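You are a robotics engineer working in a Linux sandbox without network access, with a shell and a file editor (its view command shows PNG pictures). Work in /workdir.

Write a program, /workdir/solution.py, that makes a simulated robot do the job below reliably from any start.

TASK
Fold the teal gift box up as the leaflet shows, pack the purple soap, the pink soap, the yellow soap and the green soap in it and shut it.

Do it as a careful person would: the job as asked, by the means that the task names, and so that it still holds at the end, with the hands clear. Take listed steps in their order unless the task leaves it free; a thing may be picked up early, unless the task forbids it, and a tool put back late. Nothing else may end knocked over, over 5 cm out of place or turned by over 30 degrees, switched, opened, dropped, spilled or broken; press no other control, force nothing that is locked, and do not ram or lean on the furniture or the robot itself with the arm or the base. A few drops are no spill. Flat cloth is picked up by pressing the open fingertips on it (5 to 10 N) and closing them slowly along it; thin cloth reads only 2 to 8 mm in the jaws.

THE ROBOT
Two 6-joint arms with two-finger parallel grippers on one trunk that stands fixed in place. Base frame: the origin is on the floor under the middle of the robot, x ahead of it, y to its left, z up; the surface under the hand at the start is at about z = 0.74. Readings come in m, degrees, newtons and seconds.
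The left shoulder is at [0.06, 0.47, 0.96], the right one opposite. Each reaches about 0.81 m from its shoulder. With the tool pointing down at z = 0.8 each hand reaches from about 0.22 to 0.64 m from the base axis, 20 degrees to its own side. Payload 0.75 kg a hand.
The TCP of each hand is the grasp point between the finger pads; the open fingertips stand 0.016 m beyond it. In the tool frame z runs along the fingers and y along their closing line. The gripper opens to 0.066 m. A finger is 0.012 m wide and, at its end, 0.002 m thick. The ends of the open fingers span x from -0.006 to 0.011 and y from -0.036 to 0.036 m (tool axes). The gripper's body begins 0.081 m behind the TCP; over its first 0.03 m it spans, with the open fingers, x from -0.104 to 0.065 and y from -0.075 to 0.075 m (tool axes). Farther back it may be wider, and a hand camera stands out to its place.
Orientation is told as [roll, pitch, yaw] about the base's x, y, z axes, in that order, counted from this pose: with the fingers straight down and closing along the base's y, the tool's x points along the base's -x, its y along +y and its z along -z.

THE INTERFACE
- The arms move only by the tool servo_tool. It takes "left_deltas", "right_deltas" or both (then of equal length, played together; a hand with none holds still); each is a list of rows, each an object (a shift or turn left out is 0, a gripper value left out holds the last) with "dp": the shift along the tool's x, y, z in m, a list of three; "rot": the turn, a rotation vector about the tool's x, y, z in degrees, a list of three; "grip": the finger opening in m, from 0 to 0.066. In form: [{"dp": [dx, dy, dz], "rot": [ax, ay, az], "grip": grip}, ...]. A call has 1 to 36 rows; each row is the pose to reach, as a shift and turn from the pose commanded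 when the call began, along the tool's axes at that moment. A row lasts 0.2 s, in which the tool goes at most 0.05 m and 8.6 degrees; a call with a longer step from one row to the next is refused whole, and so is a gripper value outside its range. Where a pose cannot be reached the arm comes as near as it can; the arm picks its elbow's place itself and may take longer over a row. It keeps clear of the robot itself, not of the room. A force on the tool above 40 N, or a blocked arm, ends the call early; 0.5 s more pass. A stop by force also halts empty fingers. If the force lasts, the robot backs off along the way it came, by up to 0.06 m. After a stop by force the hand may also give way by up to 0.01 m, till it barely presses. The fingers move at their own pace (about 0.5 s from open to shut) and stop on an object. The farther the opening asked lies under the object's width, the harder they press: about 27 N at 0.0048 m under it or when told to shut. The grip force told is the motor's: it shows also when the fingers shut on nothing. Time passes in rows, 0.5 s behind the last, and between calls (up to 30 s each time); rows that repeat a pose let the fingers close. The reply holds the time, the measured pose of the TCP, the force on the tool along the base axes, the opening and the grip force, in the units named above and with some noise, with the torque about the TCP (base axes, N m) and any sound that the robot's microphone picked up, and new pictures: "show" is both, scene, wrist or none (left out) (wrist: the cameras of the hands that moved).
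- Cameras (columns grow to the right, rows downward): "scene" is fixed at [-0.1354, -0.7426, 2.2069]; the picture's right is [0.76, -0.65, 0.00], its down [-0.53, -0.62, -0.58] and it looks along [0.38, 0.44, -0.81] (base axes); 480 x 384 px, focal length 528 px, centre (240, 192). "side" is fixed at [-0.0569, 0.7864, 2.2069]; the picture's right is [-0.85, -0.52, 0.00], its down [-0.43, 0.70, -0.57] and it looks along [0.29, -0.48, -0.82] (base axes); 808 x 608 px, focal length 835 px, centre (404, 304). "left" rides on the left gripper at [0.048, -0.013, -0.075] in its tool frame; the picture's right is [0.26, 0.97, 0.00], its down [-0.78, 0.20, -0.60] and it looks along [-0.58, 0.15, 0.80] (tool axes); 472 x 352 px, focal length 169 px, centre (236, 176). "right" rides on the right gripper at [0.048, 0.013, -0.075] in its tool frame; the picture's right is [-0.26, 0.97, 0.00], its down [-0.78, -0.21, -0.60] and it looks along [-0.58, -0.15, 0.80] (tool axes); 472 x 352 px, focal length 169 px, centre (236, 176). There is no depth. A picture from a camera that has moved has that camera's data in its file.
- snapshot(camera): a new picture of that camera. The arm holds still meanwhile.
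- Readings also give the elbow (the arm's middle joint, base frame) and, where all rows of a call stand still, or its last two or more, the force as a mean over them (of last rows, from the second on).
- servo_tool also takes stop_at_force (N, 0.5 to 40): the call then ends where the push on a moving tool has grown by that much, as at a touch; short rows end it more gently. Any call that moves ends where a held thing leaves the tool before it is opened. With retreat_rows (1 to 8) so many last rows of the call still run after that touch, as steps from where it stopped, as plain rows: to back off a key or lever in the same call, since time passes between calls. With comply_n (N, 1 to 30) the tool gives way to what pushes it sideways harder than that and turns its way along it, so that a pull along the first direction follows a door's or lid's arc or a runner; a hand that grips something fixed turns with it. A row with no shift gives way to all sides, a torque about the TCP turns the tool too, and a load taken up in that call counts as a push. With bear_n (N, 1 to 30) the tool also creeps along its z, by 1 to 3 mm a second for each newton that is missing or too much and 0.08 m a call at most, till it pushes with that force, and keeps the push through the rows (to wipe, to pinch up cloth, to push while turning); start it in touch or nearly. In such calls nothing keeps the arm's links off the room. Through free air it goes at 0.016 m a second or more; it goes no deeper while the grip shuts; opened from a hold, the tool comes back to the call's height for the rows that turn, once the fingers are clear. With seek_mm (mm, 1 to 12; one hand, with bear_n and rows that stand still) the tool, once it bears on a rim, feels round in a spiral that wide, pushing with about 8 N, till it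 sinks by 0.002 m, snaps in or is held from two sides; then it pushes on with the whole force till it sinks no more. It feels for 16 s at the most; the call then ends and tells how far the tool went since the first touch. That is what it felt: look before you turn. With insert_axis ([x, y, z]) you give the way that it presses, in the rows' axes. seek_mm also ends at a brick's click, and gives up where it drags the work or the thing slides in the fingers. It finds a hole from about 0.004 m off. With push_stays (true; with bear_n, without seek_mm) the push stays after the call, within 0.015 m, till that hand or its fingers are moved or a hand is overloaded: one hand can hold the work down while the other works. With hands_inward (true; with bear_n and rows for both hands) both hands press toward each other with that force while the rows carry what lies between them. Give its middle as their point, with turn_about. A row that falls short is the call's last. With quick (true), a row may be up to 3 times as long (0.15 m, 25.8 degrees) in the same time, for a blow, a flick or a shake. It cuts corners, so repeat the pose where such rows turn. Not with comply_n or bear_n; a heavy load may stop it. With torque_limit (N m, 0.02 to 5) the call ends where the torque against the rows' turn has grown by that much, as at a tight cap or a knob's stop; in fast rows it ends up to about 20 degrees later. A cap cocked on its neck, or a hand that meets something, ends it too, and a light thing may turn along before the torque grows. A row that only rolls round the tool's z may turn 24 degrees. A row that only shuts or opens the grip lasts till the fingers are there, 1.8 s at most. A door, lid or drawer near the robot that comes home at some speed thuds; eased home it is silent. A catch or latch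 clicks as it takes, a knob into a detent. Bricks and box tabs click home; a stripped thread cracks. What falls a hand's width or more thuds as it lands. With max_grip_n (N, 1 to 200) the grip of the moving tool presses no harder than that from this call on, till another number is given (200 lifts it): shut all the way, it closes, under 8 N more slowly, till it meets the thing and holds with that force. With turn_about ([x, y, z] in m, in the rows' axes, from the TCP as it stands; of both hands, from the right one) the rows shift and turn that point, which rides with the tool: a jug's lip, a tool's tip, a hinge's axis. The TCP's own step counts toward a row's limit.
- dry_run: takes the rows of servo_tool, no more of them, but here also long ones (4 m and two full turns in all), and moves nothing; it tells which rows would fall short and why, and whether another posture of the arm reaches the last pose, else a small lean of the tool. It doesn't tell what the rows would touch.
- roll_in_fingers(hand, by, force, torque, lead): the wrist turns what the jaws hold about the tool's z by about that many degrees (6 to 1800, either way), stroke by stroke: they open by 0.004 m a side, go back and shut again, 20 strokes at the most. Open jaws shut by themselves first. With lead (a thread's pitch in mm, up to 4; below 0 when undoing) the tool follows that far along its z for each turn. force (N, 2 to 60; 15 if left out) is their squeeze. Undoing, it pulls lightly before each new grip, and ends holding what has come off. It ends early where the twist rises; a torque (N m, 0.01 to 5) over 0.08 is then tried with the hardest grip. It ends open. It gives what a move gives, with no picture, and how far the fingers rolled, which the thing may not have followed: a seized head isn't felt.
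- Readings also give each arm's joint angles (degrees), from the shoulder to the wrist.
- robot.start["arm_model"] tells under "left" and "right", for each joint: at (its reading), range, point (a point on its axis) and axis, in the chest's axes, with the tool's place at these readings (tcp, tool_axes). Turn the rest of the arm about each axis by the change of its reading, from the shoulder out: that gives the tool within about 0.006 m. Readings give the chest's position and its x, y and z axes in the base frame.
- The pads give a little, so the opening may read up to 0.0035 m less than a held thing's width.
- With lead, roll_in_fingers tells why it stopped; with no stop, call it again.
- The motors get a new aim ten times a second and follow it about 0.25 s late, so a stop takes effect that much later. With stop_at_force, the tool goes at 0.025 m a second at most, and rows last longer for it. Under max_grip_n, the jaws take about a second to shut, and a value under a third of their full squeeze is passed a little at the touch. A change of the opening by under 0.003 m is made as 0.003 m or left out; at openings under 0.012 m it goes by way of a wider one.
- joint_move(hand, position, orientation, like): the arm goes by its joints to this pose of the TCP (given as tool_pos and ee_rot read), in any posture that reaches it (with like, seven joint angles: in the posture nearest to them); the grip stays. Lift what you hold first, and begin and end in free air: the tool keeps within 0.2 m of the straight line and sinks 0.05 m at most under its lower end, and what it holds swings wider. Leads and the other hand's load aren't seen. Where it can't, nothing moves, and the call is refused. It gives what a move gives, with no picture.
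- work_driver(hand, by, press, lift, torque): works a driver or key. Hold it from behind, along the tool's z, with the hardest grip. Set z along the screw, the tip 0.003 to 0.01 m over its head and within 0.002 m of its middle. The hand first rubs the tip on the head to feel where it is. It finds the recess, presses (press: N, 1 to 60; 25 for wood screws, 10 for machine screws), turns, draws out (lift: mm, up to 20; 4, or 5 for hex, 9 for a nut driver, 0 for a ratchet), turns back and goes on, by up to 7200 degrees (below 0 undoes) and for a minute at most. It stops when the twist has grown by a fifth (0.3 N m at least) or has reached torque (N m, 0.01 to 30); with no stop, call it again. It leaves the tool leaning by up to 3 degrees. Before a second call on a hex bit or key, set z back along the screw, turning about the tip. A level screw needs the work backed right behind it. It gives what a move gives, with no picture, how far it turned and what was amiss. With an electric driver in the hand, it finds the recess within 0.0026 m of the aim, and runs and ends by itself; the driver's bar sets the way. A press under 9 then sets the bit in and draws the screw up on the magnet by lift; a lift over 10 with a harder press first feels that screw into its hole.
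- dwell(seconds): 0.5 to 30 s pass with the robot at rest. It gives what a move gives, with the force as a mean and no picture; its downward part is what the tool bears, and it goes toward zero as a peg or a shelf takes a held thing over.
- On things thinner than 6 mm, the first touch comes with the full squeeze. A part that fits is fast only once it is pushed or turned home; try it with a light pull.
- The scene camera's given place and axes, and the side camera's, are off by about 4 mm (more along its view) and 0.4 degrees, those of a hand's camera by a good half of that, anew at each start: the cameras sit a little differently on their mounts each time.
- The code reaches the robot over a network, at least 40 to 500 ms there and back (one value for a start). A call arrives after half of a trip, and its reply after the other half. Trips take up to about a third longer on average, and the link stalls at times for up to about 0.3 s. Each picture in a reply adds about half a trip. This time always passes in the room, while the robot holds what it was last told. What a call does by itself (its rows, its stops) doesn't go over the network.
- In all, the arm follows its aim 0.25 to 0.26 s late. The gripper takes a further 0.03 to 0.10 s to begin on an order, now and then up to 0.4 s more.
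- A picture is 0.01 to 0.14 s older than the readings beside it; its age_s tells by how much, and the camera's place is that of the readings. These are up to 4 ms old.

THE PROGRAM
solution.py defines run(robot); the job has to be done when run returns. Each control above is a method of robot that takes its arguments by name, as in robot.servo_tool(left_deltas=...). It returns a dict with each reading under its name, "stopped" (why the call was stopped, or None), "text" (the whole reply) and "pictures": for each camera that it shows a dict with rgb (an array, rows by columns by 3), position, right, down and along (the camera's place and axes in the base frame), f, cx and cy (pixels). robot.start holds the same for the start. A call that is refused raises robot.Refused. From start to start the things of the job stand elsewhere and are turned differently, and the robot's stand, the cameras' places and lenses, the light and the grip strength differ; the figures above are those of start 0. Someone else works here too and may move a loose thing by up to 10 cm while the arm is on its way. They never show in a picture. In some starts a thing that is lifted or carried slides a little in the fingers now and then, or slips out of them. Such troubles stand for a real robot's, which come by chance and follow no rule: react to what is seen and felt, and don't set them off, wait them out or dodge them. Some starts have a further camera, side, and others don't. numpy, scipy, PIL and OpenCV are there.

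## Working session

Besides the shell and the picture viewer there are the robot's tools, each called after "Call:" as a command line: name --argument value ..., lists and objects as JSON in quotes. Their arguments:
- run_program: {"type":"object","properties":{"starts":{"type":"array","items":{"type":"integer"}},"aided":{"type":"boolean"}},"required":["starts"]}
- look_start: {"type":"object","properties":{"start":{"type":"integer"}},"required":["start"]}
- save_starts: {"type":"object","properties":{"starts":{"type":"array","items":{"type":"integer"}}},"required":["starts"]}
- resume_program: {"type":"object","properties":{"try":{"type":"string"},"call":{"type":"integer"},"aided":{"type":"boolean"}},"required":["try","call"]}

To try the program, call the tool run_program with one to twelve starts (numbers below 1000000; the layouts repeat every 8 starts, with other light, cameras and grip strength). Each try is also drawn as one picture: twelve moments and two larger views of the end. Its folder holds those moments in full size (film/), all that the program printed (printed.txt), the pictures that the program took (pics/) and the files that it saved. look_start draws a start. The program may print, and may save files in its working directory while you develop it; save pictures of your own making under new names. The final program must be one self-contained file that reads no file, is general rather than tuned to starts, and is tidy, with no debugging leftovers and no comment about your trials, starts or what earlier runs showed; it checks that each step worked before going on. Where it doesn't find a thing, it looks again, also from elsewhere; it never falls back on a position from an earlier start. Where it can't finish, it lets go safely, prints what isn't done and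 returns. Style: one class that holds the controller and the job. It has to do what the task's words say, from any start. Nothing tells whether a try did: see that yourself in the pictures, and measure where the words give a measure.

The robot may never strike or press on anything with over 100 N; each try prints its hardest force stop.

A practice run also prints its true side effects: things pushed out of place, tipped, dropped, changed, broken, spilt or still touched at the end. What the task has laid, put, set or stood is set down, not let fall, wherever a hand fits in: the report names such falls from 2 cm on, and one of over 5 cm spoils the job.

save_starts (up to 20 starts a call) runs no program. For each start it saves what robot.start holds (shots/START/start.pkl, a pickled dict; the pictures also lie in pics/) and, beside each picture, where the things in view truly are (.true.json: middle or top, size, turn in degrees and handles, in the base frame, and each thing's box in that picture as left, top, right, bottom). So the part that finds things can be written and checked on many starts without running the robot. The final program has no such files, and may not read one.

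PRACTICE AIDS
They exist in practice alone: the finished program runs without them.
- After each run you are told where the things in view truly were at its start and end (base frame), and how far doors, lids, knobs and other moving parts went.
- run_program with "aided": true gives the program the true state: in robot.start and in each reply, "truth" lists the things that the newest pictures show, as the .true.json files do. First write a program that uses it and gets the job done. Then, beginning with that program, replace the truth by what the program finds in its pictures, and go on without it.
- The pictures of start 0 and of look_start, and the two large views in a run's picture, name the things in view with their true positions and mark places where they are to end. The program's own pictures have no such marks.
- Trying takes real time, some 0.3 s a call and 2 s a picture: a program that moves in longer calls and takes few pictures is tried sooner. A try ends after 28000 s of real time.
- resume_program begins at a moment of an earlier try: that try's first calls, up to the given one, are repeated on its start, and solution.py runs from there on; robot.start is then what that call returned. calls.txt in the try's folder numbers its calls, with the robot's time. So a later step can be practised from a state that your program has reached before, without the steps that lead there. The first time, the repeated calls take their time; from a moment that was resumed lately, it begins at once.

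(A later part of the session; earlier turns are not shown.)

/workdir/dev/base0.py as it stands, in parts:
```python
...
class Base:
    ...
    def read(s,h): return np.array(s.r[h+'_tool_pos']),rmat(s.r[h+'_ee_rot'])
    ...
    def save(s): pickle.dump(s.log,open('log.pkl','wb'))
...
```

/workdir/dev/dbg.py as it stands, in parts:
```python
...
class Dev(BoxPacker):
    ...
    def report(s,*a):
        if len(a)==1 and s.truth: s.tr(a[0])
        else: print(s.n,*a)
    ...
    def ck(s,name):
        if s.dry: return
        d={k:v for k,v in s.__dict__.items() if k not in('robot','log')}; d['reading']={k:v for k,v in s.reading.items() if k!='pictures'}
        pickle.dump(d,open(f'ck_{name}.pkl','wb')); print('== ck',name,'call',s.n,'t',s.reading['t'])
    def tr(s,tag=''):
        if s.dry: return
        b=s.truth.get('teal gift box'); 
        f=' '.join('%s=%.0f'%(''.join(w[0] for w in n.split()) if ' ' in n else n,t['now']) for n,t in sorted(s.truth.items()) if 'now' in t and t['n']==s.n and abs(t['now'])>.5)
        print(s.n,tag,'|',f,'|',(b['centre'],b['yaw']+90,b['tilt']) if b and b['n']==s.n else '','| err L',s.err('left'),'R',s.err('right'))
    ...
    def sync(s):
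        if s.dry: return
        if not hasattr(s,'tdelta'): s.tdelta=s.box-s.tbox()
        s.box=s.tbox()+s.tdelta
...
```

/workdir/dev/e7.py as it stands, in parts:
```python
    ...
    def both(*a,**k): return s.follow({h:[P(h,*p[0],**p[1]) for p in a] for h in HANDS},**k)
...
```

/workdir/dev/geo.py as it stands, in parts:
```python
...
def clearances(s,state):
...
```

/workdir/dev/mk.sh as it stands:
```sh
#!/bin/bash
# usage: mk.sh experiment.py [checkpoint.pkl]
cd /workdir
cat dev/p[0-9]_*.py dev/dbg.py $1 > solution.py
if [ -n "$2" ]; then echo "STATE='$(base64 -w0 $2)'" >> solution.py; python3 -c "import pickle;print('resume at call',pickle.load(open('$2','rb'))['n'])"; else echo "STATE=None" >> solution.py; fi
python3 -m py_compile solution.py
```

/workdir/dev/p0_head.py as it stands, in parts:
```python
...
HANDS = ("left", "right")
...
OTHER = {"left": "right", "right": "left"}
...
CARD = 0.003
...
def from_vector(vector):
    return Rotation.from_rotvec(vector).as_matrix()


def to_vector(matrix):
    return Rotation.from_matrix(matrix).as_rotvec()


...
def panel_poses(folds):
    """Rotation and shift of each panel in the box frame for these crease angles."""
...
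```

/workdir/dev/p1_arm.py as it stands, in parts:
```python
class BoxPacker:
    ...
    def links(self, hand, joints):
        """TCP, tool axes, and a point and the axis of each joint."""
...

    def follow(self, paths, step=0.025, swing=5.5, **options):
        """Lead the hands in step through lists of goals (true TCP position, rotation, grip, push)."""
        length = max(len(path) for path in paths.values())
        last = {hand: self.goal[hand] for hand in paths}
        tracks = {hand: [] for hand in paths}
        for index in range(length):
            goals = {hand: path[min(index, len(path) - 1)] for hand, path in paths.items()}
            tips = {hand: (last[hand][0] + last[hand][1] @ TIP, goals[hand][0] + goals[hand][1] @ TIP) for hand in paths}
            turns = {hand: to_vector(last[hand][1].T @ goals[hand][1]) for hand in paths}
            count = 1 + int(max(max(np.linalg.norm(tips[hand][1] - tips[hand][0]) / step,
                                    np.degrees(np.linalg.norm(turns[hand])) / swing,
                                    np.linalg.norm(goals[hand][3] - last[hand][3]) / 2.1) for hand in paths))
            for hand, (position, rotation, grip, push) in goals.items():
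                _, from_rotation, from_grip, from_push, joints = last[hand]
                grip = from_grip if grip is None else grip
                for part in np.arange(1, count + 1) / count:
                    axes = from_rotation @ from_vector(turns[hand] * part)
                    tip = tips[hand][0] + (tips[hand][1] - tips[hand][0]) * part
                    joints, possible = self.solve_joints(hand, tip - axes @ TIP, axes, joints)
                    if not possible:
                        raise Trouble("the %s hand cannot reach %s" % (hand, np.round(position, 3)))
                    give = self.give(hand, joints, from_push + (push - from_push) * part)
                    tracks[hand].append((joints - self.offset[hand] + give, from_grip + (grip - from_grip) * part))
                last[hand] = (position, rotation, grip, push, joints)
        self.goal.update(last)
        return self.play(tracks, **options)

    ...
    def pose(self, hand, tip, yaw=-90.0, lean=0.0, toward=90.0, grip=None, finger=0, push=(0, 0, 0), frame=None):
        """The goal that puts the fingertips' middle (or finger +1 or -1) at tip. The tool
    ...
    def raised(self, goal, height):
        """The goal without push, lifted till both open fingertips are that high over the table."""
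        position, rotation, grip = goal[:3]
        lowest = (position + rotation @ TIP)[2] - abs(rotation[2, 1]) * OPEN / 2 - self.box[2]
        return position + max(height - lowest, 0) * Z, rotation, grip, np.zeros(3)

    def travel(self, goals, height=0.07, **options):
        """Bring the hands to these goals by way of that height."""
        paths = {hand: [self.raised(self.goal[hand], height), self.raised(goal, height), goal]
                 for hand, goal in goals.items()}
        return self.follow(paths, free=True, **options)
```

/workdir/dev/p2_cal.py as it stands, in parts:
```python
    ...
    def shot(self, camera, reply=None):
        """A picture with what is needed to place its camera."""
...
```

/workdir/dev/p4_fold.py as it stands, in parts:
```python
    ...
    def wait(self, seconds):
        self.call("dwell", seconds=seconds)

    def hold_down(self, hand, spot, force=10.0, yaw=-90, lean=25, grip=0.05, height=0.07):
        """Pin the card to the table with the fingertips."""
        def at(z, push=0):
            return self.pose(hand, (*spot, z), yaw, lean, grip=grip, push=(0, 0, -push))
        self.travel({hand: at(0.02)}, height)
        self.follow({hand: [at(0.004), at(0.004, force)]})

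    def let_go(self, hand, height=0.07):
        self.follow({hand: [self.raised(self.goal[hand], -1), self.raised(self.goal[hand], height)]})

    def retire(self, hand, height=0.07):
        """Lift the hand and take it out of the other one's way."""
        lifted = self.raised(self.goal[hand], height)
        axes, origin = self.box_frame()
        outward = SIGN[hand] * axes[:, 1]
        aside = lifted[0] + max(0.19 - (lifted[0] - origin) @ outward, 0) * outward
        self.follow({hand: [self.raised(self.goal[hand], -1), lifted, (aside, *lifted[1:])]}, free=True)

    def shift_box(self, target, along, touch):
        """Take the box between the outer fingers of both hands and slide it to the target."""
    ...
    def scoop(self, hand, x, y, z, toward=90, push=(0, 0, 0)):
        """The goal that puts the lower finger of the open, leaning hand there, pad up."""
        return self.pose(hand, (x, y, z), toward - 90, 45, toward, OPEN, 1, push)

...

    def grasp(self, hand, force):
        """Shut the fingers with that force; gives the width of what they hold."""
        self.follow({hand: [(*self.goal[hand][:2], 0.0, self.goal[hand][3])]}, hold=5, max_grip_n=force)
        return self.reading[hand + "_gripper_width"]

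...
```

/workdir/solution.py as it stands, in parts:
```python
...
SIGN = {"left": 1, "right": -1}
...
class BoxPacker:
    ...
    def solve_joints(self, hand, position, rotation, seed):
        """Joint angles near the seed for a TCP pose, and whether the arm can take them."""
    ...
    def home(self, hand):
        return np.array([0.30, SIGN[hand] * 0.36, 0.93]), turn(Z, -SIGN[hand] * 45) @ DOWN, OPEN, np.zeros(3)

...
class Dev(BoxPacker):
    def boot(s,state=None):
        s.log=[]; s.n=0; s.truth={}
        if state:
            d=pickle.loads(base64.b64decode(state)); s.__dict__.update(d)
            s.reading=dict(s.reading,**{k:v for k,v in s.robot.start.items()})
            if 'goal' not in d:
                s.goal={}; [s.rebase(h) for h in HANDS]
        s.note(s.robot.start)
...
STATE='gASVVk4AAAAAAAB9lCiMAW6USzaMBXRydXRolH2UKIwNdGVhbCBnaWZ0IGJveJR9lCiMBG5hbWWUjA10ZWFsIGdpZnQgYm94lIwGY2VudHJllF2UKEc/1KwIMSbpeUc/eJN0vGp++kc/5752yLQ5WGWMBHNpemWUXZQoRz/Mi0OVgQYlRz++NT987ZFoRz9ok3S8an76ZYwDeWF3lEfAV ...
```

View /workdir/runs/023_start5/film.png

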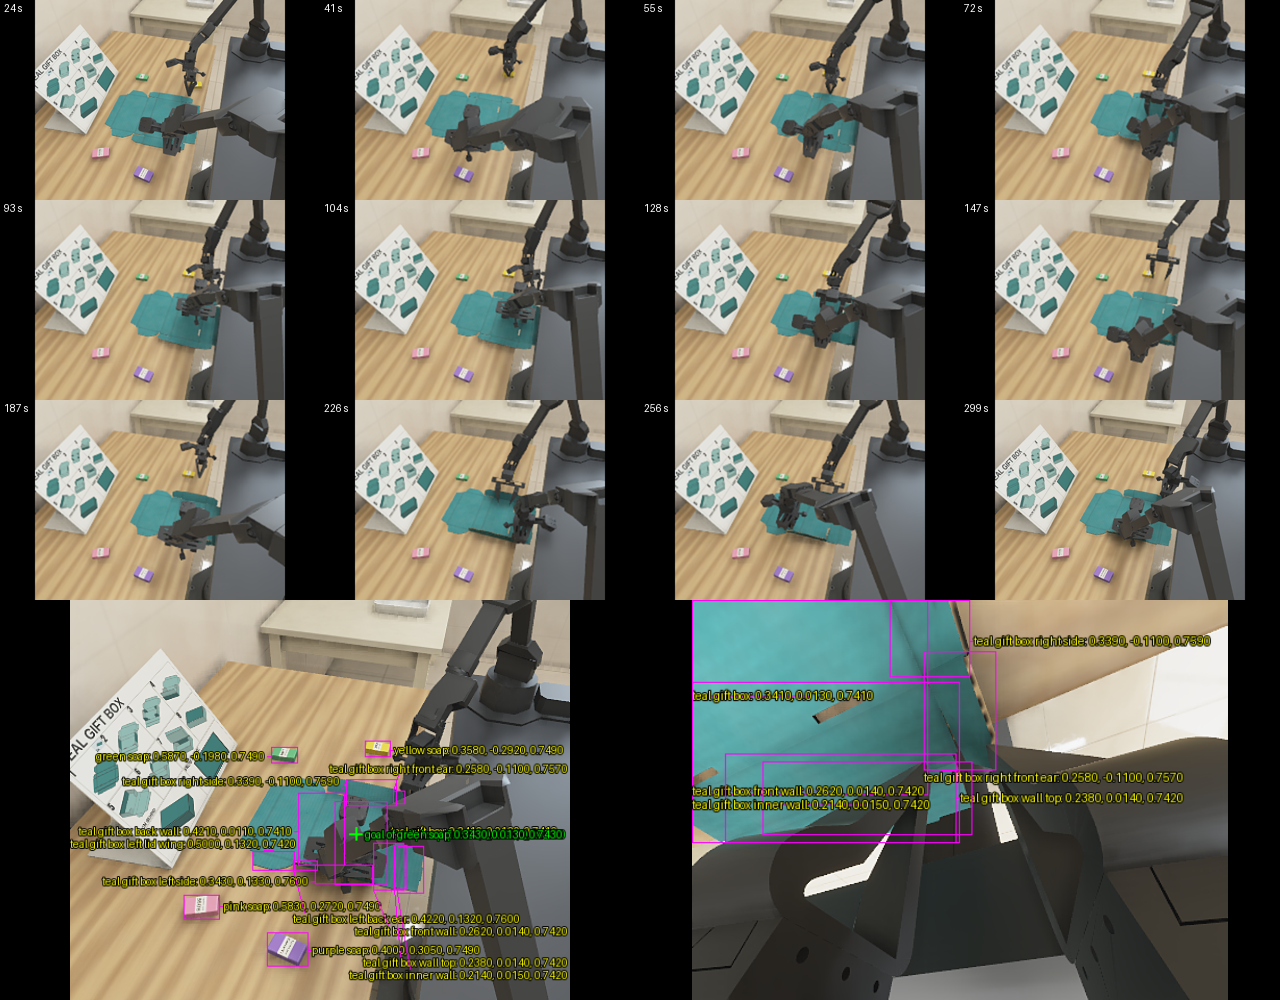

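```bash
cd /workdir; cat dev/geo.py dev/dry.py; cat dev/lagv.py; cat runs/023_start5/calls.txt | tail -28 | cut -c1-150
```

```text
# dev only: collision model of the hands
from scipy.spatial import cKDTree
def _box(x,y,z,d=.008):
    g=[np.linspace(a,b,max(2,int(abs(b-a)/d)+1)) for a,b in (x,y,z)]
    P=np.stack(np.meshgrid(*g,indexing='ij'),-1); m=np.ones(P.shape[:3],bool); m[1:-1,1:-1,1:-1]=False
    return P[m]
def finger_pts(w):
    out=[]
    for z in np.r_[np.arange(.016,-.054,-.003),-.06,-.07,-.08]:
        t=min(.016-z,.07); x0,x1=-.004-t*.29,.007+t*.2; y0,y1=t*.11,.002+t*.36
        for sg in(1,-1): out.append(_box((x0,x1),(sg*(w/2+y0),sg*(w/2+y1)),(z,z),.005))
    return np.vstack(out)
BODY=np.vstack([_box((-.025,.025),(-.075,.075),(-.111,-.081)),_box((-.104,-.06),(-.025,.025),(-.135,-.081)),_box((-.07,0),(-.02,.02),(-.16,-.115)),
   _box((.035,.065),(-.03,.03),(-.10,-.072)),_box((0,.05),(-.02,.02),(-.11,-.085)),_box((-.03,.03),(-.035,.035),(-.22,-.111))])
_FC={}
def hand_pts(s,h,joints,w):
    at,tool,pts,_=s.links(h,joints); k=round(w,3)
    if k not in _FC: _FC[k]=finger_pts(k)
    return at+_FC[k]@tool.T, at+BODY@tool.T, pts
def clearances(s,state):
    H={h:hand_pts(s,h,*state[h]) for h in HANDS}; out={}
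    out['hands']=cKDTree(np.vstack(H['left'][:2])).query(np.vstack(H['right'][:2]))[0].min()
    for h in HANDS:
        A=np.vstack(H[h][:2]); out[h+' stand']=np.hypot(np.maximum(A[:,0]-.16,0),np.maximum(A[:,2]-.83,0)).min()
        out[h+' table']=H[h][1][:,2].min()-s.box[2]
        out[h+' j6']=abs(state[h][0][4])/1000
    return out
# runs solution.py against a perfect kinematic robot, with the collision model
import sys; src=open('/workdir/solution.py').read(); exec(src); exec(open('/workdir/dev/geo.py').read())
class R:
    dry=True; start={}; t=0
    def reply(r):
        s=r.s; d=dict(s.reading,stopped=None,text='',truth=[],pictures={c:dict(rgb=np.zeros((4,4,3)),f=1,cx=0,cy=0,position=X,right=X,down=Y,along=Z) for c in('left','right','side','scene')})
        for h in HANDS:
            p,Rm=s.links(h,s.aim[h])[:2]; d[h+'_tool_pos']=p; d[h+'_ee_rot']=Rotation.from_matrix(Rm@DOWN.T).as_euler('xyz',degrees=True)
            d[h+'_joint angles']=np.insert(s.aim[h],2,0); d[h+'_gripper_width']=s.grip[h]
        return d
    def servo_tool(r,**k):
        for n,rows in k.items():
            if n.endswith('deltas'):
                r.t+=.2*len(rows)/sum(x.endswith('deltas') for x in k)
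                P=np.array([[0,0,0]]+[w['dp'] for w in rows]); Q=Rotation.from_rotvec([[0,0,0]]+[w['rot'] for w in rows],degrees=True)
                a=np.linalg.norm(np.diff(P,axis=0),axis=1).max(); b=np.degrees((Q[:-1].inv()*Q[1:]).magnitude()).max()
                if a>.05 or b>8.6: print('  !! row too long',r.s.n+1,a,b)
        r.t+=1; return r.reply()
    def dwell(r,seconds): r.t+=seconds; return r.reply()
    def snapshot(r,camera): return r.reply()
Dev.learn_lag=lambda s,h:None
r=R(); run(r); print('dry: calls',r.s.n,'time',round(r.t))
import pickle,sys,numpy as np
np.set_printoptions(precision=2,suppress=True,linewidth=200)
d=pickle.load(open(f'runs/{sys.argv[1]}/log.pkl','rb')); h=sys.argv[2]
for l in d['log']:
    r=l['r']
    if h+'_contact_force' in r:
        q=np.array(r[h+'_joint angles'])[[0,1,3,4,5,6]]
        print(l['n'],q,'d',q-l['aim'][h],'hd',np.round(l['heading'][h]).astype(int),r[h+'_contact_force'],r[h+'_moment'])
52 195.1 s servo_tool
53 196.8 s servo_tool
54 198.9 s servo_tool
55 201.4 s servo_tool
56 204.1 s servo_tool
57 205.6 s servo_tool
58 207.7 s servo_tool
59 213.0 s servo_tool
60 218.3 s servo_tool
61 221.2 s servo_tool
62 225.9 s servo_tool
63 228.0 s servo_tool
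64 234.7 s servo_tool
65 243.5 s dwell
66 247.0 s servo_tool
67 248.7 s servo_tool
68 254.2 s servo_tool
69 256.4 s servo_tool
70 263.1 s servo_tool
71 272.0 s dwell
72 275.5 s servo_tool
73 277.6 s servo_tool
74 280.3 s servo_tool
75 284.5 s servo_tool
76 287.6 s servo_tool
77 291.1 s servo_tool
78 294.0 s servo_tool
79 298.8 s servo_tool
```

View /workdir/start0/pics/000_side.png

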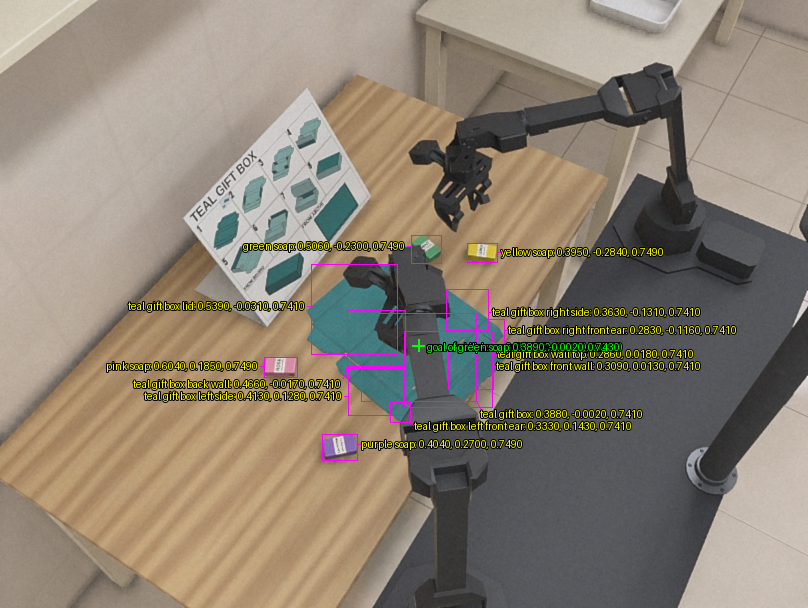

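```bash
cd /workdir; python3 - <<'E'
import re
p='dev/p4_fold.py'; t=open(p).read()
t=t[:t.index('    def grasp(self')]
t+='''    def both(self, goals, **options):
        """Lead both hands, as mirror images, through the goals that a function gives for a hand."""
        return self.follow({hand: goals(hand) for hand in HANDS}, **options)

    def grasp(self, hands, force):
        """Shut the fingers with that force; gives the widths of what they hold."""
        self.follow({hand: [(*self.goal[hand][:2], 0.0, self.goal[hand][3])] for hand in hands}, hold=5, max_grip_n=force)
        return np.array([self.reading[hand + "_gripper_width"] for hand in hands])

    def release(self, hands, width):
        self.follow({hand: [(*self.goal[hand][:2], width, np.zeros(3))] for hand in hands}, hold=2)

    def fold_ears(self, end):
        """Take the two front (end -1) or back ears by their faces and swing them in."""
        name = "left front ear" if end < 0 else "left back ear"

        def at(hand, angle, side=85, grip=None, force=0.0):
            rotation, shift = panel_poses({"left side": side, name: angle})[name]
            tip = rotation @ [end * 0.0957, 0.1264, CARD / 2] + shift
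            lean = np.interp(angle, [30, 80, 110, 145], [0, 25, 25, 10])
            return self.pose(hand, tip, (end - 1) * 90 - end * angle, lean, 90 + end * (90 - angle), grip,
                             push=force * rotation[:, 2])
        self.travel({hand: at(hand, 0, 72, 0.042) for hand in HANDS})
        self.both(lambda hand: [at(hand, 3, 80, 0.02)])
        self.report("widths", self.grasp(HANDS, 10))
        self.both(lambda hand: [at(hand, angle, force=angle / 100) for angle in range(15, 146, 10)], step=0.01)
        self.wait(8)
        self.report("ear over")
        self.both(lambda hand: [at(hand, angle, 80) for angle in range(135, 84, -10)], step=0.01)
        self.release(HANDS, 0.016)
        self.report("ear rest")
'''
open(p,'w').write(t)
E
cat > dev/e12.py <<'E'
def main(s):
    s.sync(); s.shift_box((.335,0),.0,.1129); s.sync(); s.tr('shifted')
    for end in (-1,1):
        s.fold_ears(end); s.both(lambda h:[s.raised(s.goal[h],.07)]); s.sync(); s.tr('after')
    s.ck('ears'); s.shot('left'); s.shot('right')
E
dev/mk.sh dev/e12.py runs/022_start5/ck_sides.pkl; python3 dev/dry.py
```

```text
resume at call 54
62 widths [0. 0.]
  !! call 63 both fold_ears {'hands': 0, 'left j6': 15, 'right j6': 15}
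70 widths [0. 0.]
  !! call 71 both fold_ears {'hands': 0}
dry: calls 77 time 77
```

```bash
cd /workdir; cat > dev/q.py <<'E'
# interactive helper: python3 -i or exec; gives s (dry Dev at checkpoint), chk(goalsdict)
src=open('/workdir/solution.py').read(); exec(src); exec(open('/workdir/dev/geo.py').read())
class _R: start={}
s=Dev.__new__(Dev); s.robot=_R(); s.boot(STATE); s.dry=True
def jn(h,g,seed=None):
    q,ok=s.solve_joints(h,g[0],g[1],s.goal[h][4] if seed is None else seed); return q,ok
def chk(goals,seeds=None):
    st={};oks=[]
    for h in HANDS:
        g=goals.get(h,s.home(h)); 
        yaw=np.degrees(np.arctan2(-g[1][1,0],-g[1][0,0]))
        seed=np.array([50,40,70,0,60,50.]); seed[5]=np.clip(50+SIGN[h]*yaw,-170,170)
        q,ok=jn(h,g,seeds[h] if seeds else seed); st[h]=(q,g[2] if g[2] is not None else .003); oks.append(ok)
    return {k:round(v*1000) for k,v in clearances(s,st).items()},oks,st
E
cat > /tmp/t.py <<'E'
exec(open('/workdir/dev/q.py').read())
s.box=np.array([.335,0,.74,0])
print(s.goal['left'][4],s.goal['right'][4])
for end in(-1,1):
  name="left front ear" if end<0 else "left back ear"
  for angle in (30,60,75,90,105,120,135,145):
    row=[]
    for lean in (0,10,20,30,40):
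        rotation, shift = panel_poses({"left side": 85, name: angle})[name]
        tip = rotation @ [end * 0.0957, 0.1264, CARD / 2] + shift
        G={h:s.pose(h, tip, (end - 1) * 90 - end * angle, lean, 90 + end * (90 - angle), .003) for h in HANDS}
        c,ok,st=chk(G); row.append((c['hands'],c['left j6'],all(ok)))
    print(end,angle,row)
E
python3 /tmp/t.py
```

```text
[ 39.9118  22.4833 119.6221  53.9724  28.3505  -6.4785] [ 39.9223  22.5155 119.5755  53.9691  28.355   -6.4606]
-1 30 [(29, 45, True), (46, 46, True), (64, 49, True), (81, 55, True), (98, 61, True)]
-1 60 [(1, 48, True), (0, 41, True), (17, 37, True), (57, 38, True), (99, 43, True)]
-1 75 [(0, 49, True), (0, 39, True), (8, 31, True), (53, 29, True), (100, 34, True)]
-1 90 [(3, 50, True), (1, 37, True), (14, 26, True), (60, 20, True), (109, 25, True)]
-1 105 [(0, 51, True), (0, 36, True), (8, 21, True), (53, 11, True), (100, 18, True)]
-1 120 [(1, 51, True), (0, 35, True), (17, 19, True), (57, 3, True), (99, 15, True)]
-1 135 [(3, 51, True), (11, 36, True), (40, 21, True), (73, 9, True), (108, 17, True)]
-1 145 [(18, 50, True), (39, 36, True), (63, 23, True), (86, 15, True), (105, 21, True)]
1 30 [(29, 62, True), (46, 46, True), (64, 30, True), (81, 17, True), (98, 14, True)]
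1 60 [(1, 62, True), (0, 45, True), (17, 29, True), (57, 15, True), (99, 11, True)]
1 75 [(0, 61, True), (0, 46, True), (8, 33, True), (53, 23, True), (100, 21, True)]
1 90 [(3, 60, True), (1, 48, True), (14, 38, True), (60, 32, True), (109, 32, True)]
1 105 [(0, 59, True), (0, 50, True), (8, 44, True), (53, 41, True), (100, 43, True)]
1 120 [(1, 57, True), (0, 52, True), (17, 50, True), (57, 51, True), (99, 55, True)]
1 135 [(3, 55, True), (11, 55, True), (40, 56, True), (73, 60, True), (108, 66, True)]
1 145 [(18, 54, True), (39, 56, True), (63, 60, True), (86, 66, True), (105, 73, True)]
```

```bash
cd /workdir; python3 - <<'E'
p='dev/p4_fold.py'; t=open(p).read()
t=t[:t.index('    def fold_ears(self')]
t+='''    def fold_ears(self, front):
        """Take one hand's front ear and the other's back ear by their faces and swing them in."""
        def at(hand, angle, side=85, grip=None):
            end = -1 if hand == front else 1
            name = "left front ear" if end < 0 else "left back ear"
            rotation, shift = panel_poses({"left side": side, name: angle})[name]
            tip = rotation @ [end * 0.0937, 0.1284, CARD / 2] + shift
            return self.pose(hand, tip, (end - 1) * 90 - end * angle, grip=grip)
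        self.travel({hand: at(hand, 0, 72, 0.042) for hand in HANDS})
        self.both(lambda hand: [at(hand, 3, 80, 0.02)])
        self.report("widths", self.grasp(HANDS, 200))
        self.both(lambda hand: [at(hand, angle) for angle in range(15, 146, 10)], step=0.01)
        self.wait(8)
        self.report("ear over")
        self.both(lambda hand: [at(hand, angle, 80) for angle in range(135, 84, -10)], step=0.01)
        self.release(HANDS, 0.016)
        self.report("ear rest")
'''
open(p,'w').write(t)
E
sed -i 's/for end in (-1,1):/for end in HANDS:/' dev/e12.py
dev/mk.sh dev/e12.py runs/022_start5/ck_sides.pkl; python3 dev/dry.py
```

```text
resume at call 54
62 widths [0. 0.]
  !! call 63 both fold_ears {'hands': 0}
  !! call 65 both fold_ears {'hands': 1}
  !! call 68 travel fold_ears {'hands': 0}
70 widths [0. 0.]
  !! call 71 both fold_ears {'hands': 0}
  !! call 73 both fold_ears {'hands': 1}
dry: calls 77 time 75
```

```bash
cd /workdir; python3 - <<'E'
p='dev/p4_fold.py'; t=open(p).read()
t=t.replace('''            return self.pose(hand, tip, (end - 1) * 90 - end * angle, grip=grip)''','''            lean = np.interp(angle, [50, 90, 130, 145], [0, 18, 18, 12])
            return self.pose(hand, tip, (end - 1) * 90 - end * angle, lean, 90 + end * (90 - angle), grip)''')
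open(p,'w').write(t)
E
cat > dev/e12.py <<'E'
def main(s):
    s.sync(); s.shift_box((.335,0),.0,.1129); s.sync(); s.tr('shifted')
    for end in HANDS:
        s.fold_ears(end); s.both(lambda h:[s.raised(s.goal[h],.07)]); s.both(lambda h:[s.pose(h,(0,.17,.08),-90,10,grip=.04)],free=True); s.sync(); s.tr('after')
    s.ck('ears'); s.shot('left'); s.shot('right')
E
dev/mk.sh dev/e12.py runs/022_start5/ck_sides.pkl; python3 dev/dry.py
```

```text
resume at call 54
62 widths [0. 0.]
71 widths [0. 0.]
dry: calls 79 time 79
```

Call:
resume_program --try "022_start5" --call 54 --aided true

```text
start 5: the program ran to its end; ended at 208 s after 4 calls; force stops 0; side effects: none; picture: runs/024_start5/film.png
truly, at the start (base frame, m): teal gift box middle [0.403, 0.03, 0.741], turned -87.0 degrees; purple soap middle [0.4, 0.305, 0.749], turned -98.0 degrees; teal gift box inside top [0.404, 0.03, 0.743], turned -87.0 degrees; pink soap middle [0.583, 0.272, 0.749], turned -66.0 degrees; yellow soap middle [0.308, -0.215, 0.749], turned -73.0 degrees; green soap middle [0.587, -0.198, 0.749], turned -85.0 degrees; teal gift box right front ear middle [0.329, -0.106, 0.741], turned to 0.0 degrees (shut 90.0, open 0.0); teal gift box right side middle [0.41, -0.102, 0.741], turned to 0.0 degrees (shut 90.0, open 0.0); teal gift box left side middle [0.395, 0.162, 0.741], turned to 0.0 degrees (shut 90.0, open 0.0); teal gift box left front ear middle [0.314, 0.157, 0.741], turned to 0.0 degrees (shut 90.0, open 0.0); teal gift box front wall middle [0.323, 0.025, 0.741], turned to -0.0 degrees (shut 90.0, open 0.0); teal gift box wall top middle [0.299, 0.024, 0.741], turned to -0.0 degrees (shut 90.0, open 0.0); teal gift box left back ear middle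 [0.474, 0.166, 0.741], turned to 0.0 degrees (shut 90.0, open 0.0); teal gift box right back ear middle [0.489, -0.097, 0.741], turned to 0.0 degrees (shut 90.0, open 0.0); teal gift box inner wall middle [0.276, 0.023, 0.741], turned to -0.0 degrees (shut 90.0, open 0.0); teal gift box back wall middle [0.482, 0.034, 0.741], turned to -0.0 degrees (shut 90.0, open 0.0)
truly, at the end (base frame, m): teal gift box middle [0.336, 0.006, 0.742], turned -90.0 degrees; purple soap middle [0.4, 0.305, 0.749], turned -98.0 degrees; teal gift box inside top [0.337, 0.006, 0.743], turned -90.0 degrees; pink soap middle [0.583, 0.272, 0.749], turned -66.0 degrees; yellow soap middle [0.358, -0.292, 0.749], turned -89.0 degrees; green soap middle [0.587, -0.198, 0.749], turned -85.0 degrees; teal gift box right side middle [0.336, -0.111, 0.762], turned to 74.5 degrees (shut 90.0, open 0.0); teal gift box left side middle [0.336, 0.122, 0.762], turned to 76.0 degrees (shut 90.0, open 0.0); teal gift box right back ear middle [0.415, -0.111, 0.761], turned to 0.0 degrees (shut 90.0, open 0.0); teal gift box left back ear middle [0.415, 0.122, 0.761], turned to 0.1 degrees (shut 90.0, open 0.0); teal gift box left front ear middle [0.254, 0.12, 0.762], turned to 5.4 degrees (shut 90.0, open 0.0); teal gift box right front ear middle [0.255, -0.108, 0.763], turned to 8.0 degrees (shut 90.0, open 0.0); teal gift box back wall middle [0.416, 0.006, 0.742], turned to 0.1 degrees (shut 90.0, open 0.0); teal gift box front wall middle [0.256, 0.006, 0.742], turned to -0.8 degrees (shut 90.0, open 0.0); teal gift box right lid wing middle [0.493, -0.116, 0.742], turned to 0.0 degrees (shut 90.0, open 0.0); teal gift box wall top middle [0.232, 0.006, 0.741], turned to -0.0 degrees (shut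 90.0, open 0.0)
truly, parts that move: teal gift box right front ear turns from 90 (shut) to 0 (open) degrees: 0 at the start, 0 to 8 on the way, 8 at the end; teal gift box right side turns from 90 (shut) to 0 (open) degrees: 0 at the start, 0 to 74.5 on the way, 74.5 at the end; teal gift box left side turns from 90 (shut) to 0 (open) degrees: 0 at the start, 0 to 76.1 on the way, 76 at the end; teal gift box left front ear turns from 90 (shut) to 0 (open) degrees: 0 at the start, 0 to 5.4 on the way, 5.4 at the end; teal gift box front wall turns from 90 (shut) to 0 (open) degrees: -0 at the start, -1.6 to -0 on the way, -0.8 at the end; teal gift box wall top turns from 90 (shut) to 0 (open) degrees: -0 at the start, -0 to -0 on the way, -0 at the end; teal gift box left back ear turns from 90 (shut) to 0 (open) degrees: 0 at the start, 0 to 0.1 on the way, 0.1 at the end; teal gift box right back ear turns from 90 (shut) to 0 (open) degrees: 0 at the start, 0 to 0 on the way, 0 at the end
58 shifted | front=-1 lfe=5 ls=76 rfe=8 rs=74 | ([0.336, 0.006, 0.742], 0.0, 0) | err L [ 0.6  1.9 -1.7] R [ 1.1 -2.1 -2.2]
Traceback (most recent call last):
  File "solution.py", line 753, in run
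    try: main(s)
         ~~~~^^^
  File "solution.py", line 759, in main
    s.fold_ears(end); s.both(lambda h:[s.raised(s.goal[h],.07)]); s.both(lambda h:[s.pose(h,(0,.17,.08),-90,10,grip=.04)],free=True); s.sync(); s.tr('after')
    ~~~~~~~~~~~^^^^^
  File "solution.py", line 676, in fold_ears
    self.travel({hand: at(hand, 0, 72, 0.042) for hand in HANDS})
    ~~~~~~~~~~~^^^^^^^^^^^^^^^^^^^^^^^^^^^^^^^^^^^^^^^^^^^^^^^^^^
  File "solution.py", line 344, in travel
    return self.follow(paths, free=True, **options)
           ~~~~~~~~~~~^^^^^^^^^^^^^^^^^^^^^^^^^^^^^
  File "solution.py", line 298, in follow
    raise Trouble("the %s hand cannot reach %s" % (hand, np.round(position, 3)))
<run_path>.Trouble: the left hand cannot reach [0.237 0.118 0.827]
```

```bash
cd /workdir; python3 - <<'E'
p='dev/p1_arm.py'; t=open(p).read()
t=t.replace('''            turns = {hand: to_vector(last[hand][1].T @ goals[hand][1]) for hand in paths}
''','''            turns = {hand: self.tilt_and_roll(hand, last[hand], goals[hand]) for hand in paths}
''')
t=t.replace('''np.degrees(np.linalg.norm(turns[hand])) / swing''','''np.degrees(np.linalg.norm(sum(turns[hand]))) / swing''')
t=t.replace('''axes = from_rotation @ from_vector(turns[hand] * part)''','''axes = from_rotation @ from_vector(turns[hand][0] * part) @ from_vector(turns[hand][1] * part)''')
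t=t.replace('''    def follow(self''','''    def tilt_and_roll(self, hand, start, goal):
        """The turn between two goals as a tilt and a roll, taken the way round that the wrist allows."""
        change = start[1].T @ goal[1]
        axis = np.cross(Z, change[:, 2])
        tilt = axis * np.arccos(np.clip(change[2, 2], -1, 1)) / (np.linalg.norm(axis) + 1e-12)
        roll = to_vector(from_vector(-tilt) @ change)[2]
        if abs(roll) > 1:
            joints = self.solve_joints(hand, goal[0], start[1] @ from_vector(tilt), start[4])[0]
            sense = np.sign(self.links(hand, joints)[3][5] @ goal[1][:, 2])
            if abs(joints[5] + sense * np.degrees(roll)) > 180:
                roll -= np.sign(roll) * 2 * np.pi
        return tilt, roll * Z

    def follow(self''')
open(p,'w').write(t)
E
dev/mk.sh dev/e12.py runs/022_start5/ck_sides.pkl; python3 dev/dry.py
```

```text
resume at call 54
62 widths [0. 0.]
71 widths [0. 0.]
dry: calls 79 time 80
```

Call:
resume_program --try "022_start5" --call 54 --aided true

```text
start 5: the program ran to its end; ended at 281 s after 25 calls; force stops 0; side effects: none; picture: runs/025_start5/film.png
truly, at the start (base frame, m): teal gift box middle [0.403, 0.03, 0.741], turned -87.0 degrees; purple soap middle [0.4, 0.305, 0.749], turned -98.0 degrees; teal gift box inside top [0.404, 0.03, 0.743], turned -87.0 degrees; pink soap middle [0.583, 0.272, 0.749], turned -66.0 degrees; yellow soap middle [0.308, -0.215, 0.749], turned -73.0 degrees; green soap middle [0.587, -0.198, 0.749], turned -85.0 degrees; teal gift box right front ear middle [0.329, -0.106, 0.741], turned to 0.0 degrees (shut 90.0, open 0.0); teal gift box right side middle [0.41, -0.102, 0.741], turned to 0.0 degrees (shut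 90.0, open 0.0); teal gift box left side middle [0.395, 0.162, 0.741], turned to 0.0 degrees (shut 90.0, open 0.0); teal gift box left front ear middle [0.314, 0.157, 0.741], turned to 0.0 degrees (shut 90.0, open 0.0); teal gift box front wall middle [0.323, 0.025, 0.741], turned to -0.0 degrees (shut 90.0, open 0.0); teal gift box wall top middle [0.299, 0.024, 0.741], turned to -0.0 degrees (shut 90.0, open 0.0); teal gift box left back ear middle [0.474, 0.166, 0.741], turned to 0.0 degrees (shut 90.0, open 0.0); teal gift box right back ear middle [0.489, -0.097, 0.741], turned to 0.0 degrees (shut 90.0, open 0.0); teal gift box inner wall middle [0.276, 0.023, 0.741], turned to -0.0 degrees (shut 90.0, open 0.0); teal gift box back wall middle [0.482, 0.034, 0.741], turned to -0.0 degrees (shut 90.0, open 0.0)
truly, at the end (base frame, m): teal gift box middle [0.335, 0.001, 0.742], turned -89.0 degrees; purple soap middle [0.4, 0.305, 0.749], turned -98.0 degrees; teal gift box inside top [0.336, 0.001, 0.743], turned -89.0 degrees; pink soap middle [0.583, 0.272, 0.749], turned -66.0 degrees; yellow soap middle [0.358, -0.292, 0.749], turned -89.0 degrees; green soap middle [0.587, -0.198, 0.749], turned -85.0 degrees; teal gift box right side middle [0.337, -0.116, 0.761], turned to 74.8 degrees (shut 90.0, open 0.0); teal gift box left side middle [0.332, 0.118, 0.762], turned to 76.4 degrees (shut 90.0, open 0.0); teal gift box right front ear middle [0.279, -0.092, 0.768], turned to 85.6 degrees (shut 90.0, open 0.0); teal gift box right back ear middle [0.394, -0.092, 0.767], turned to 85.9 degrees (shut 90.0, open 0.0); teal gift box left back ear middle [0.39, 0.096, 0.767], turned to 85.8 degrees (shut 90.0, open 0.0); teal gift box left front ear middle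 [0.275, 0.092, 0.767], turned to 85.4 degrees (shut 90.0, open 0.0); teal gift box left lid wing middle [0.489, 0.126, 0.742], turned to 0.4 degrees (shut 90.0, open 0.0); teal gift box right lid wing middle [0.493, -0.118, 0.742], turned to 0.4 degrees (shut 90.0, open 0.0); teal gift box front wall middle [0.255, 0.0, 0.742], turned to 0.6 degrees (shut 90.0, open 0.0); teal gift box back wall middle [0.414, 0.003, 0.742], turned to 0.0 degrees (shut 90.0, open 0.0)
truly, parts that move: teal gift box right front ear turns from 90 (shut) to 0 (open) degrees: 0 at the start, 0 to 144.5 on the way, 85.6 at the end; teal gift box right side turns from 90 (shut) to 0 (open) degrees: 0 at the start, 0 to 89.7 on the way, 74.8 at the end; teal gift box left side turns from 90 (shut) to 0 (open) degrees: 0 at the start, 0 to 90.2 on the way, 76.4 at the end; teal gift box left front ear turns from 90 (shut) to 0 (open) degrees: 0 at the start, 0 to 144.6 on the way, 85.4 at the end; teal gift box front wall turns from 90 (shut) to 0 (open) degrees: -0 at the start, -1.6 to 0.8 on the way, 0.6 at the end; teal gift box wall top turns from 90 (shut) to 0 (open) degrees: -0 at the start, -0 to -0 on the way, -0 at the end; teal gift box left back ear turns from 90 (shut) to 0 (open) degrees: 0 at the start, 0 to 144.8 on the way, 85.8 at the end; teal gift box right back ear turns from 90 (shut) to 0 (open) degrees: 0 at the start, 0 to 145.2 on the way, 85.9 at the end
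58 shifted | front=-1 lfe=5 ls=76 rfe=8 rs=74 | ([0.338, 0.005, 0.742], 1.0, 0) | err L [ 0.5  1.9 -0.9] R [ 0.7 -2.2 -2.6]
62 widths [0.0019 0.0019]
64 ear over | lfe=144 ls=89 rbe=145 rfe=8 rs=89 | ([0.338, 0.005, 0.744], 1.0, 1) | err L [ 1.4 -0.1 -0.4] R [2.  1.8 3.8]
66 ear rest | front=1 lfe=85 ls=76 rbe=86 rs=75 | ([0.337, 0.005, 0.742], 0.0, 0) | err L [1.1 1.1 0. ] R [-0.4  1.6 -1.1]
68 after | front=1 lfe=85 ls=76 rbe=86 rfe=8 rs=75 | ([0.337, 0.005, 0.742], 0.0, 0) | err L [ 0.7  1.1 -0.9] R [-0.2 -1.1 -1.5]
71 widths [0.0019 0.0019]
73 ear over | front=1 lbe=145 lfe=85 ls=88 rbe=86 rfe=144 rs=89 | ([0.336, 0.002, 0.745], -1.0, 1) | err L [ 1.  -3.5  5.2] R [0.6 0.4 0.2]
75 ear rest | front=1 lbe=86 lfe=85 ls=76 rfe=86 rs=75 | ([0.335, 0.001, 0.742], 1.0, 0) | err L [-3.6 -3.9 -0. ] R [ 1.4  0.1 -0.2]
77 after | front=1 lbe=86 lfe=85 ls=76 rbe=86 rfe=86 rs=75 | ([0.335, 0.001, 0.742], 1.0, 0) | err L [1.8 0.1 0.2] R [ 1.1 -1.7 -1.6]
== ck ears call 77 t 280.0
```

```bash
cd /workdir
ls runs/025_start5/pics | tail -5; python3 - <<'E'
from PIL import Image
import glob
f=sorted(glob.glob('/workdir/runs/025_start5/pics/*.png'))[-2:]
im=[Image.open(x) for x in f]; o=Image.new('RGB',(944,352)); [o.paste(i,(472*k,0)) for k,i in enumerate(im)]; o.resize((1416,528),Image.LANCZOS).save('/tmp/a.png')
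E
```

```text
111_left.json
111_left.png
112_right.json
112_right.png
```

View /tmp/a.png

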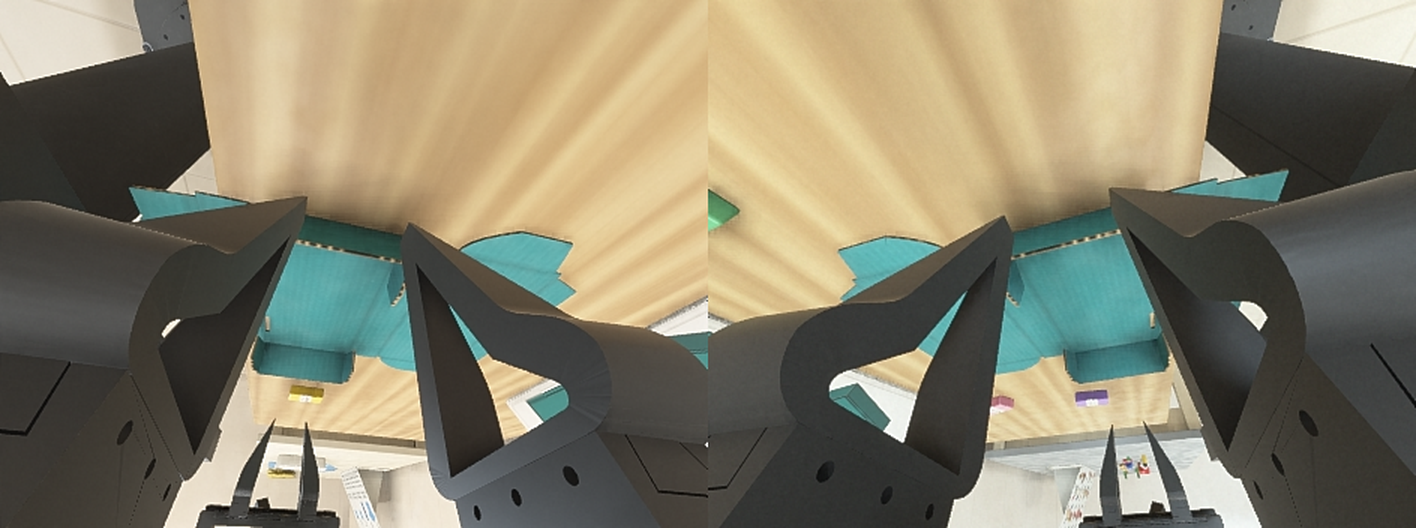

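```bash
cd /workdir; cat >> dev/p4_fold.py <<'E'

    def raise_front(self, hand):
        """Lift the front wall, which hangs over the table's edge, from its side."""
        def at(angle, y):
            sin, cos = np.sin(np.radians(angle)), np.cos(np.radians(angle))
            return self.scoop(hand, -0.0592 - 0.058 * cos - 0.009 * sin, y, 0.058 * sin - 0.014 * cos, 65 + 0.3 * angle)
        self.travel({hand: self.scoop(hand, -0.117, 0.13, 0.01, 65)})
        self.hold_down(OTHER[hand], (0.02, 0.0), 15, yaw=90)
        self.follow({hand: [at(0, 0.128), at(0, 0.094)] + [at(angle, 0.094) for angle in range(10, 91, 10)]}, step=0.01)
        self.wait(5)
        self.report("front up")
        self.follow({hand: [at(angle, 0.094) for angle in range(80, 29, -10)] + [at(30, 0.135)]}, step=0.01)
        self.report("front rest")

    def roll_front(self, hand):
        """Push the inner wall over with the far finger and squeeze it against the front wall."""
        def at(x, z, grip, back):
            return self.pose(hand, (x, 0.035, z), 90, np.hypot(back, 12), np.degrees(np.arctan2(12, -back)), grip, -1)
        self.travel({hand: at(-0.135, 0.045, 0, 0)}, 0.09)
        for goal in ((-0.075, 0.05, 0, 0), (-0.058, 0.062, 0.05, 10), (-0.045, 0.06, 0.06, 15), (-0.037, 0.047, 0.06, 18),
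                     (-0.032, 0.042, 0.032, 18), (-0.031, 0.03, 0.031, 10), (-0.038, 0.02, 0.024, 5), (-0.049, 0.016, 0.012, 0)):
            self.follow({hand: [at(*goal)]}, step=0.005, swing=3)
            self.report("roll")
        self.report("width", self.grasp([hand], 200))
        self.report("squeezed")
        self.release([hand], 0.04)
        self.report("released")
E
cat > dev/e13.py <<'E'
def main(s):
    s.sync(); s.raise_front('left'); s.sync(); s.ck('front')
    s.roll_front('left'); s.let_go('left'); s.retire('left'); s.retire('right'); s.sync(); s.tr('after')
    s.ck('rolled'); s.shot('left'); s.shot('right')
E
python3 - <<'E'
p='/workdir/dev/dbg.py'; t=open(p).read()
t=t.replace("if len(a)==1 and s.truth: s.tr(a[0])","if s.dry: return\n        if len(a)==1 and s.truth: s.tr(a[0])")
open(p,'w').write(t)
E
dev/mk.sh dev/e13.py runs/025_start5/ck_ears.pkl; python3 dev/dry.py
```

```text
resume at call 77
  !! call 78 travel raise_front {'left stand': 12}
  !! call 79 travel hold_down {'left stand': 12}
  !! call 81 hold_down raise_front {'left stand': 12}
  !! call 82 raise_front main {'left stand': 3}
  !! call 84 raise_front main {'left stand': 7}
Traceback (most recent call last):
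  File "<string>", line 794, in run
  File "<string>", line 799, in main
  File "<string>", line 719, in roll_front
  File "<string>", line 311, in follow
Trouble: the left hand cannot reach [0.252 0.034 0.808]

dry: calls 87 time 45
```

```bash
cd /workdir; cat > /tmp/t.py <<'E'
exec(open('/workdir/dev/q.py').read())
print(s.chain['left']['range'].T, s.box)
h='left'
for yaw in (90,-90):
  for x,z,grip,back in ((-0.135, 0.045, 0, 0),(-0.075, 0.05, 0, 0), (-0.058, 0.062, 0.05, 10), (-0.045, 0.06, 0.06, 15), (-0.037, 0.047, 0.06, 18),(-0.032, 0.042, 0.032, 18),(-0.049, 0.016, 0.012, 0)):
    g=s.pose(h, (x, 0.035, z), yaw, np.hypot(back, 12), np.degrees(np.arctan2(12, -back)), grip, -1 if yaw>0 else 1)
    c,ok,st=chk({h:g,'right':s.pose('right',(.02,0,.004),90,25,grip=.05)}); print(yaw,np.round(st[h][0]),ok,c['hands'],c['left stand'])
for tw in (65,55,45):
  for a in (0,10,20,30,50,70,90):
    sin, cos = np.sin(np.radians(a)), np.cos(np.radians(a))
    c,ok,st=chk({h:s.scoop(h, -0.0592 - 0.058 * cos - 0.009 * sin, .094, 0.058 * sin - 0.014 * cos, tw),'right':s.pose('right',(.02,0,.004),90,25,grip=.05)}); print(tw,a,ok,c['hands'],c['left stand'],c['left j6'],end=' | ')
  print()
E
python3 /tmp/t.py
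```

```text
[[-175. -104.    2. -175. -105. -175.]
 [ 175.   70.  178.  175.  126.  175.]] [ 0.3301 -0.0042  0.7409  0.6339]
90 [ 71.  28. 104.   6.  37. 157.] [True, True] 56 14
90 [ 64.  31.  98.   8.  41. 149.] [True, True] 27 54
90 [ 69.  28. 102.  -9.  36. 166.] [True, True] 39 32
90 [ 71.  28. 103. -19.  33. 175.] [False, True] 31 25
90 [ 71.  31. 104. -26.  31. 182.] [False, True] 26 11
90 [ 68.  31. 102. -25.  31. 179.] [False, True] 21 24
90 [ 61.  36.  96.   9.  38. 145.] [True, True] 13 42
-90 [ 71.  28. 103.   6.  37. -23.] [True, True] 55 14
-90 [ 64.  31.  97.   8.  41. -31.] [True, True] 25 54
-90 [ 69.  28. 101.  -9.  36. -13.] [True, True] 37 32
-90 [ 71.  29. 102. -19.  34.  -5.] [True, True] 30 25
-90 [ 71.  31. 103. -26.  32.   2.] [True, True] 24 12
-90 [ 69.  32. 101. -24.  31.  -2.] [True, True] 19 24
-90 [ 62.  36.  95.   9.  38. -34.] [True, True] 2 43
65 0 [True, True] 56 4 39 | 65 10 [True, True] 54 6 39 | 65 20 [True, True] 54 11 39 | 65 30 [True, True] 56 18 39 | 65 50 [True, True] 64 34 40 | 65 70 [True, True] 70 55 42 | 65 90 [True, True] 73 75 45 | 
55 0 [True, True] 39 10 44 | 55 10 [True, True] 36 14 44 | 55 20 [True, True] 36 21 45 | 55 30 [True, True] 39 23 45 | 55 50 [True, True] 47 34 47 | 55 70 [True, True] 53 51 50 | 55 90 [True, True] 57 71 52 | 
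45 0 [True, True] 26 14 50 | 45 10 [True, True] 24 14 50 | 45 20 [True, True] 23 15 51 | 45 30 [True, True] 25 18 52 | 45 50 [True, True] 32 28 54 | 45 70 [True, True] 38 45 57 | 45 90 [True, True] 43 66 59 | 
```

```bash
cd /workdir; python3 - <<'E'
p='dev/p4_fold.py'; t=open(p).read()
t=t.replace("65 + 0.3 * angle)","55 + 0.35 * angle)").replace("self.scoop(hand, -0.117, 0.13, 0.01, 65)","self.scoop(hand, -0.117, 0.13, 0.01, 55)")
t=t.replace("self.hold_down(OTHER[hand], (0.02, 0.0), 15, yaw=90)","self.hold_down(OTHER[hand], (0.025, 0.0), 15, yaw=90, lean=30)")
t=t.replace("(x, 0.035, z), 90, np.hypot(back, 12), np.degrees(np.arctan2(12, -back)), grip, -1)","(x, 0.035, z), -90, np.hypot(back, 15), np.degrees(np.arctan2(15, -back)), grip, 1)")
open(p,'w').write(t)
E
dev/mk.sh dev/e13.py runs/025_start5/ck_ears.pkl; python3 dev/dry.py
```

```text
resume at call 77
  !! call 82 raise_front main {'left stand': 10}
  !! call 89 roll_front main {'left stand': 10}
  !! call 90 roll_front main {'left stand': 12}
dry: calls 100 time 68
```

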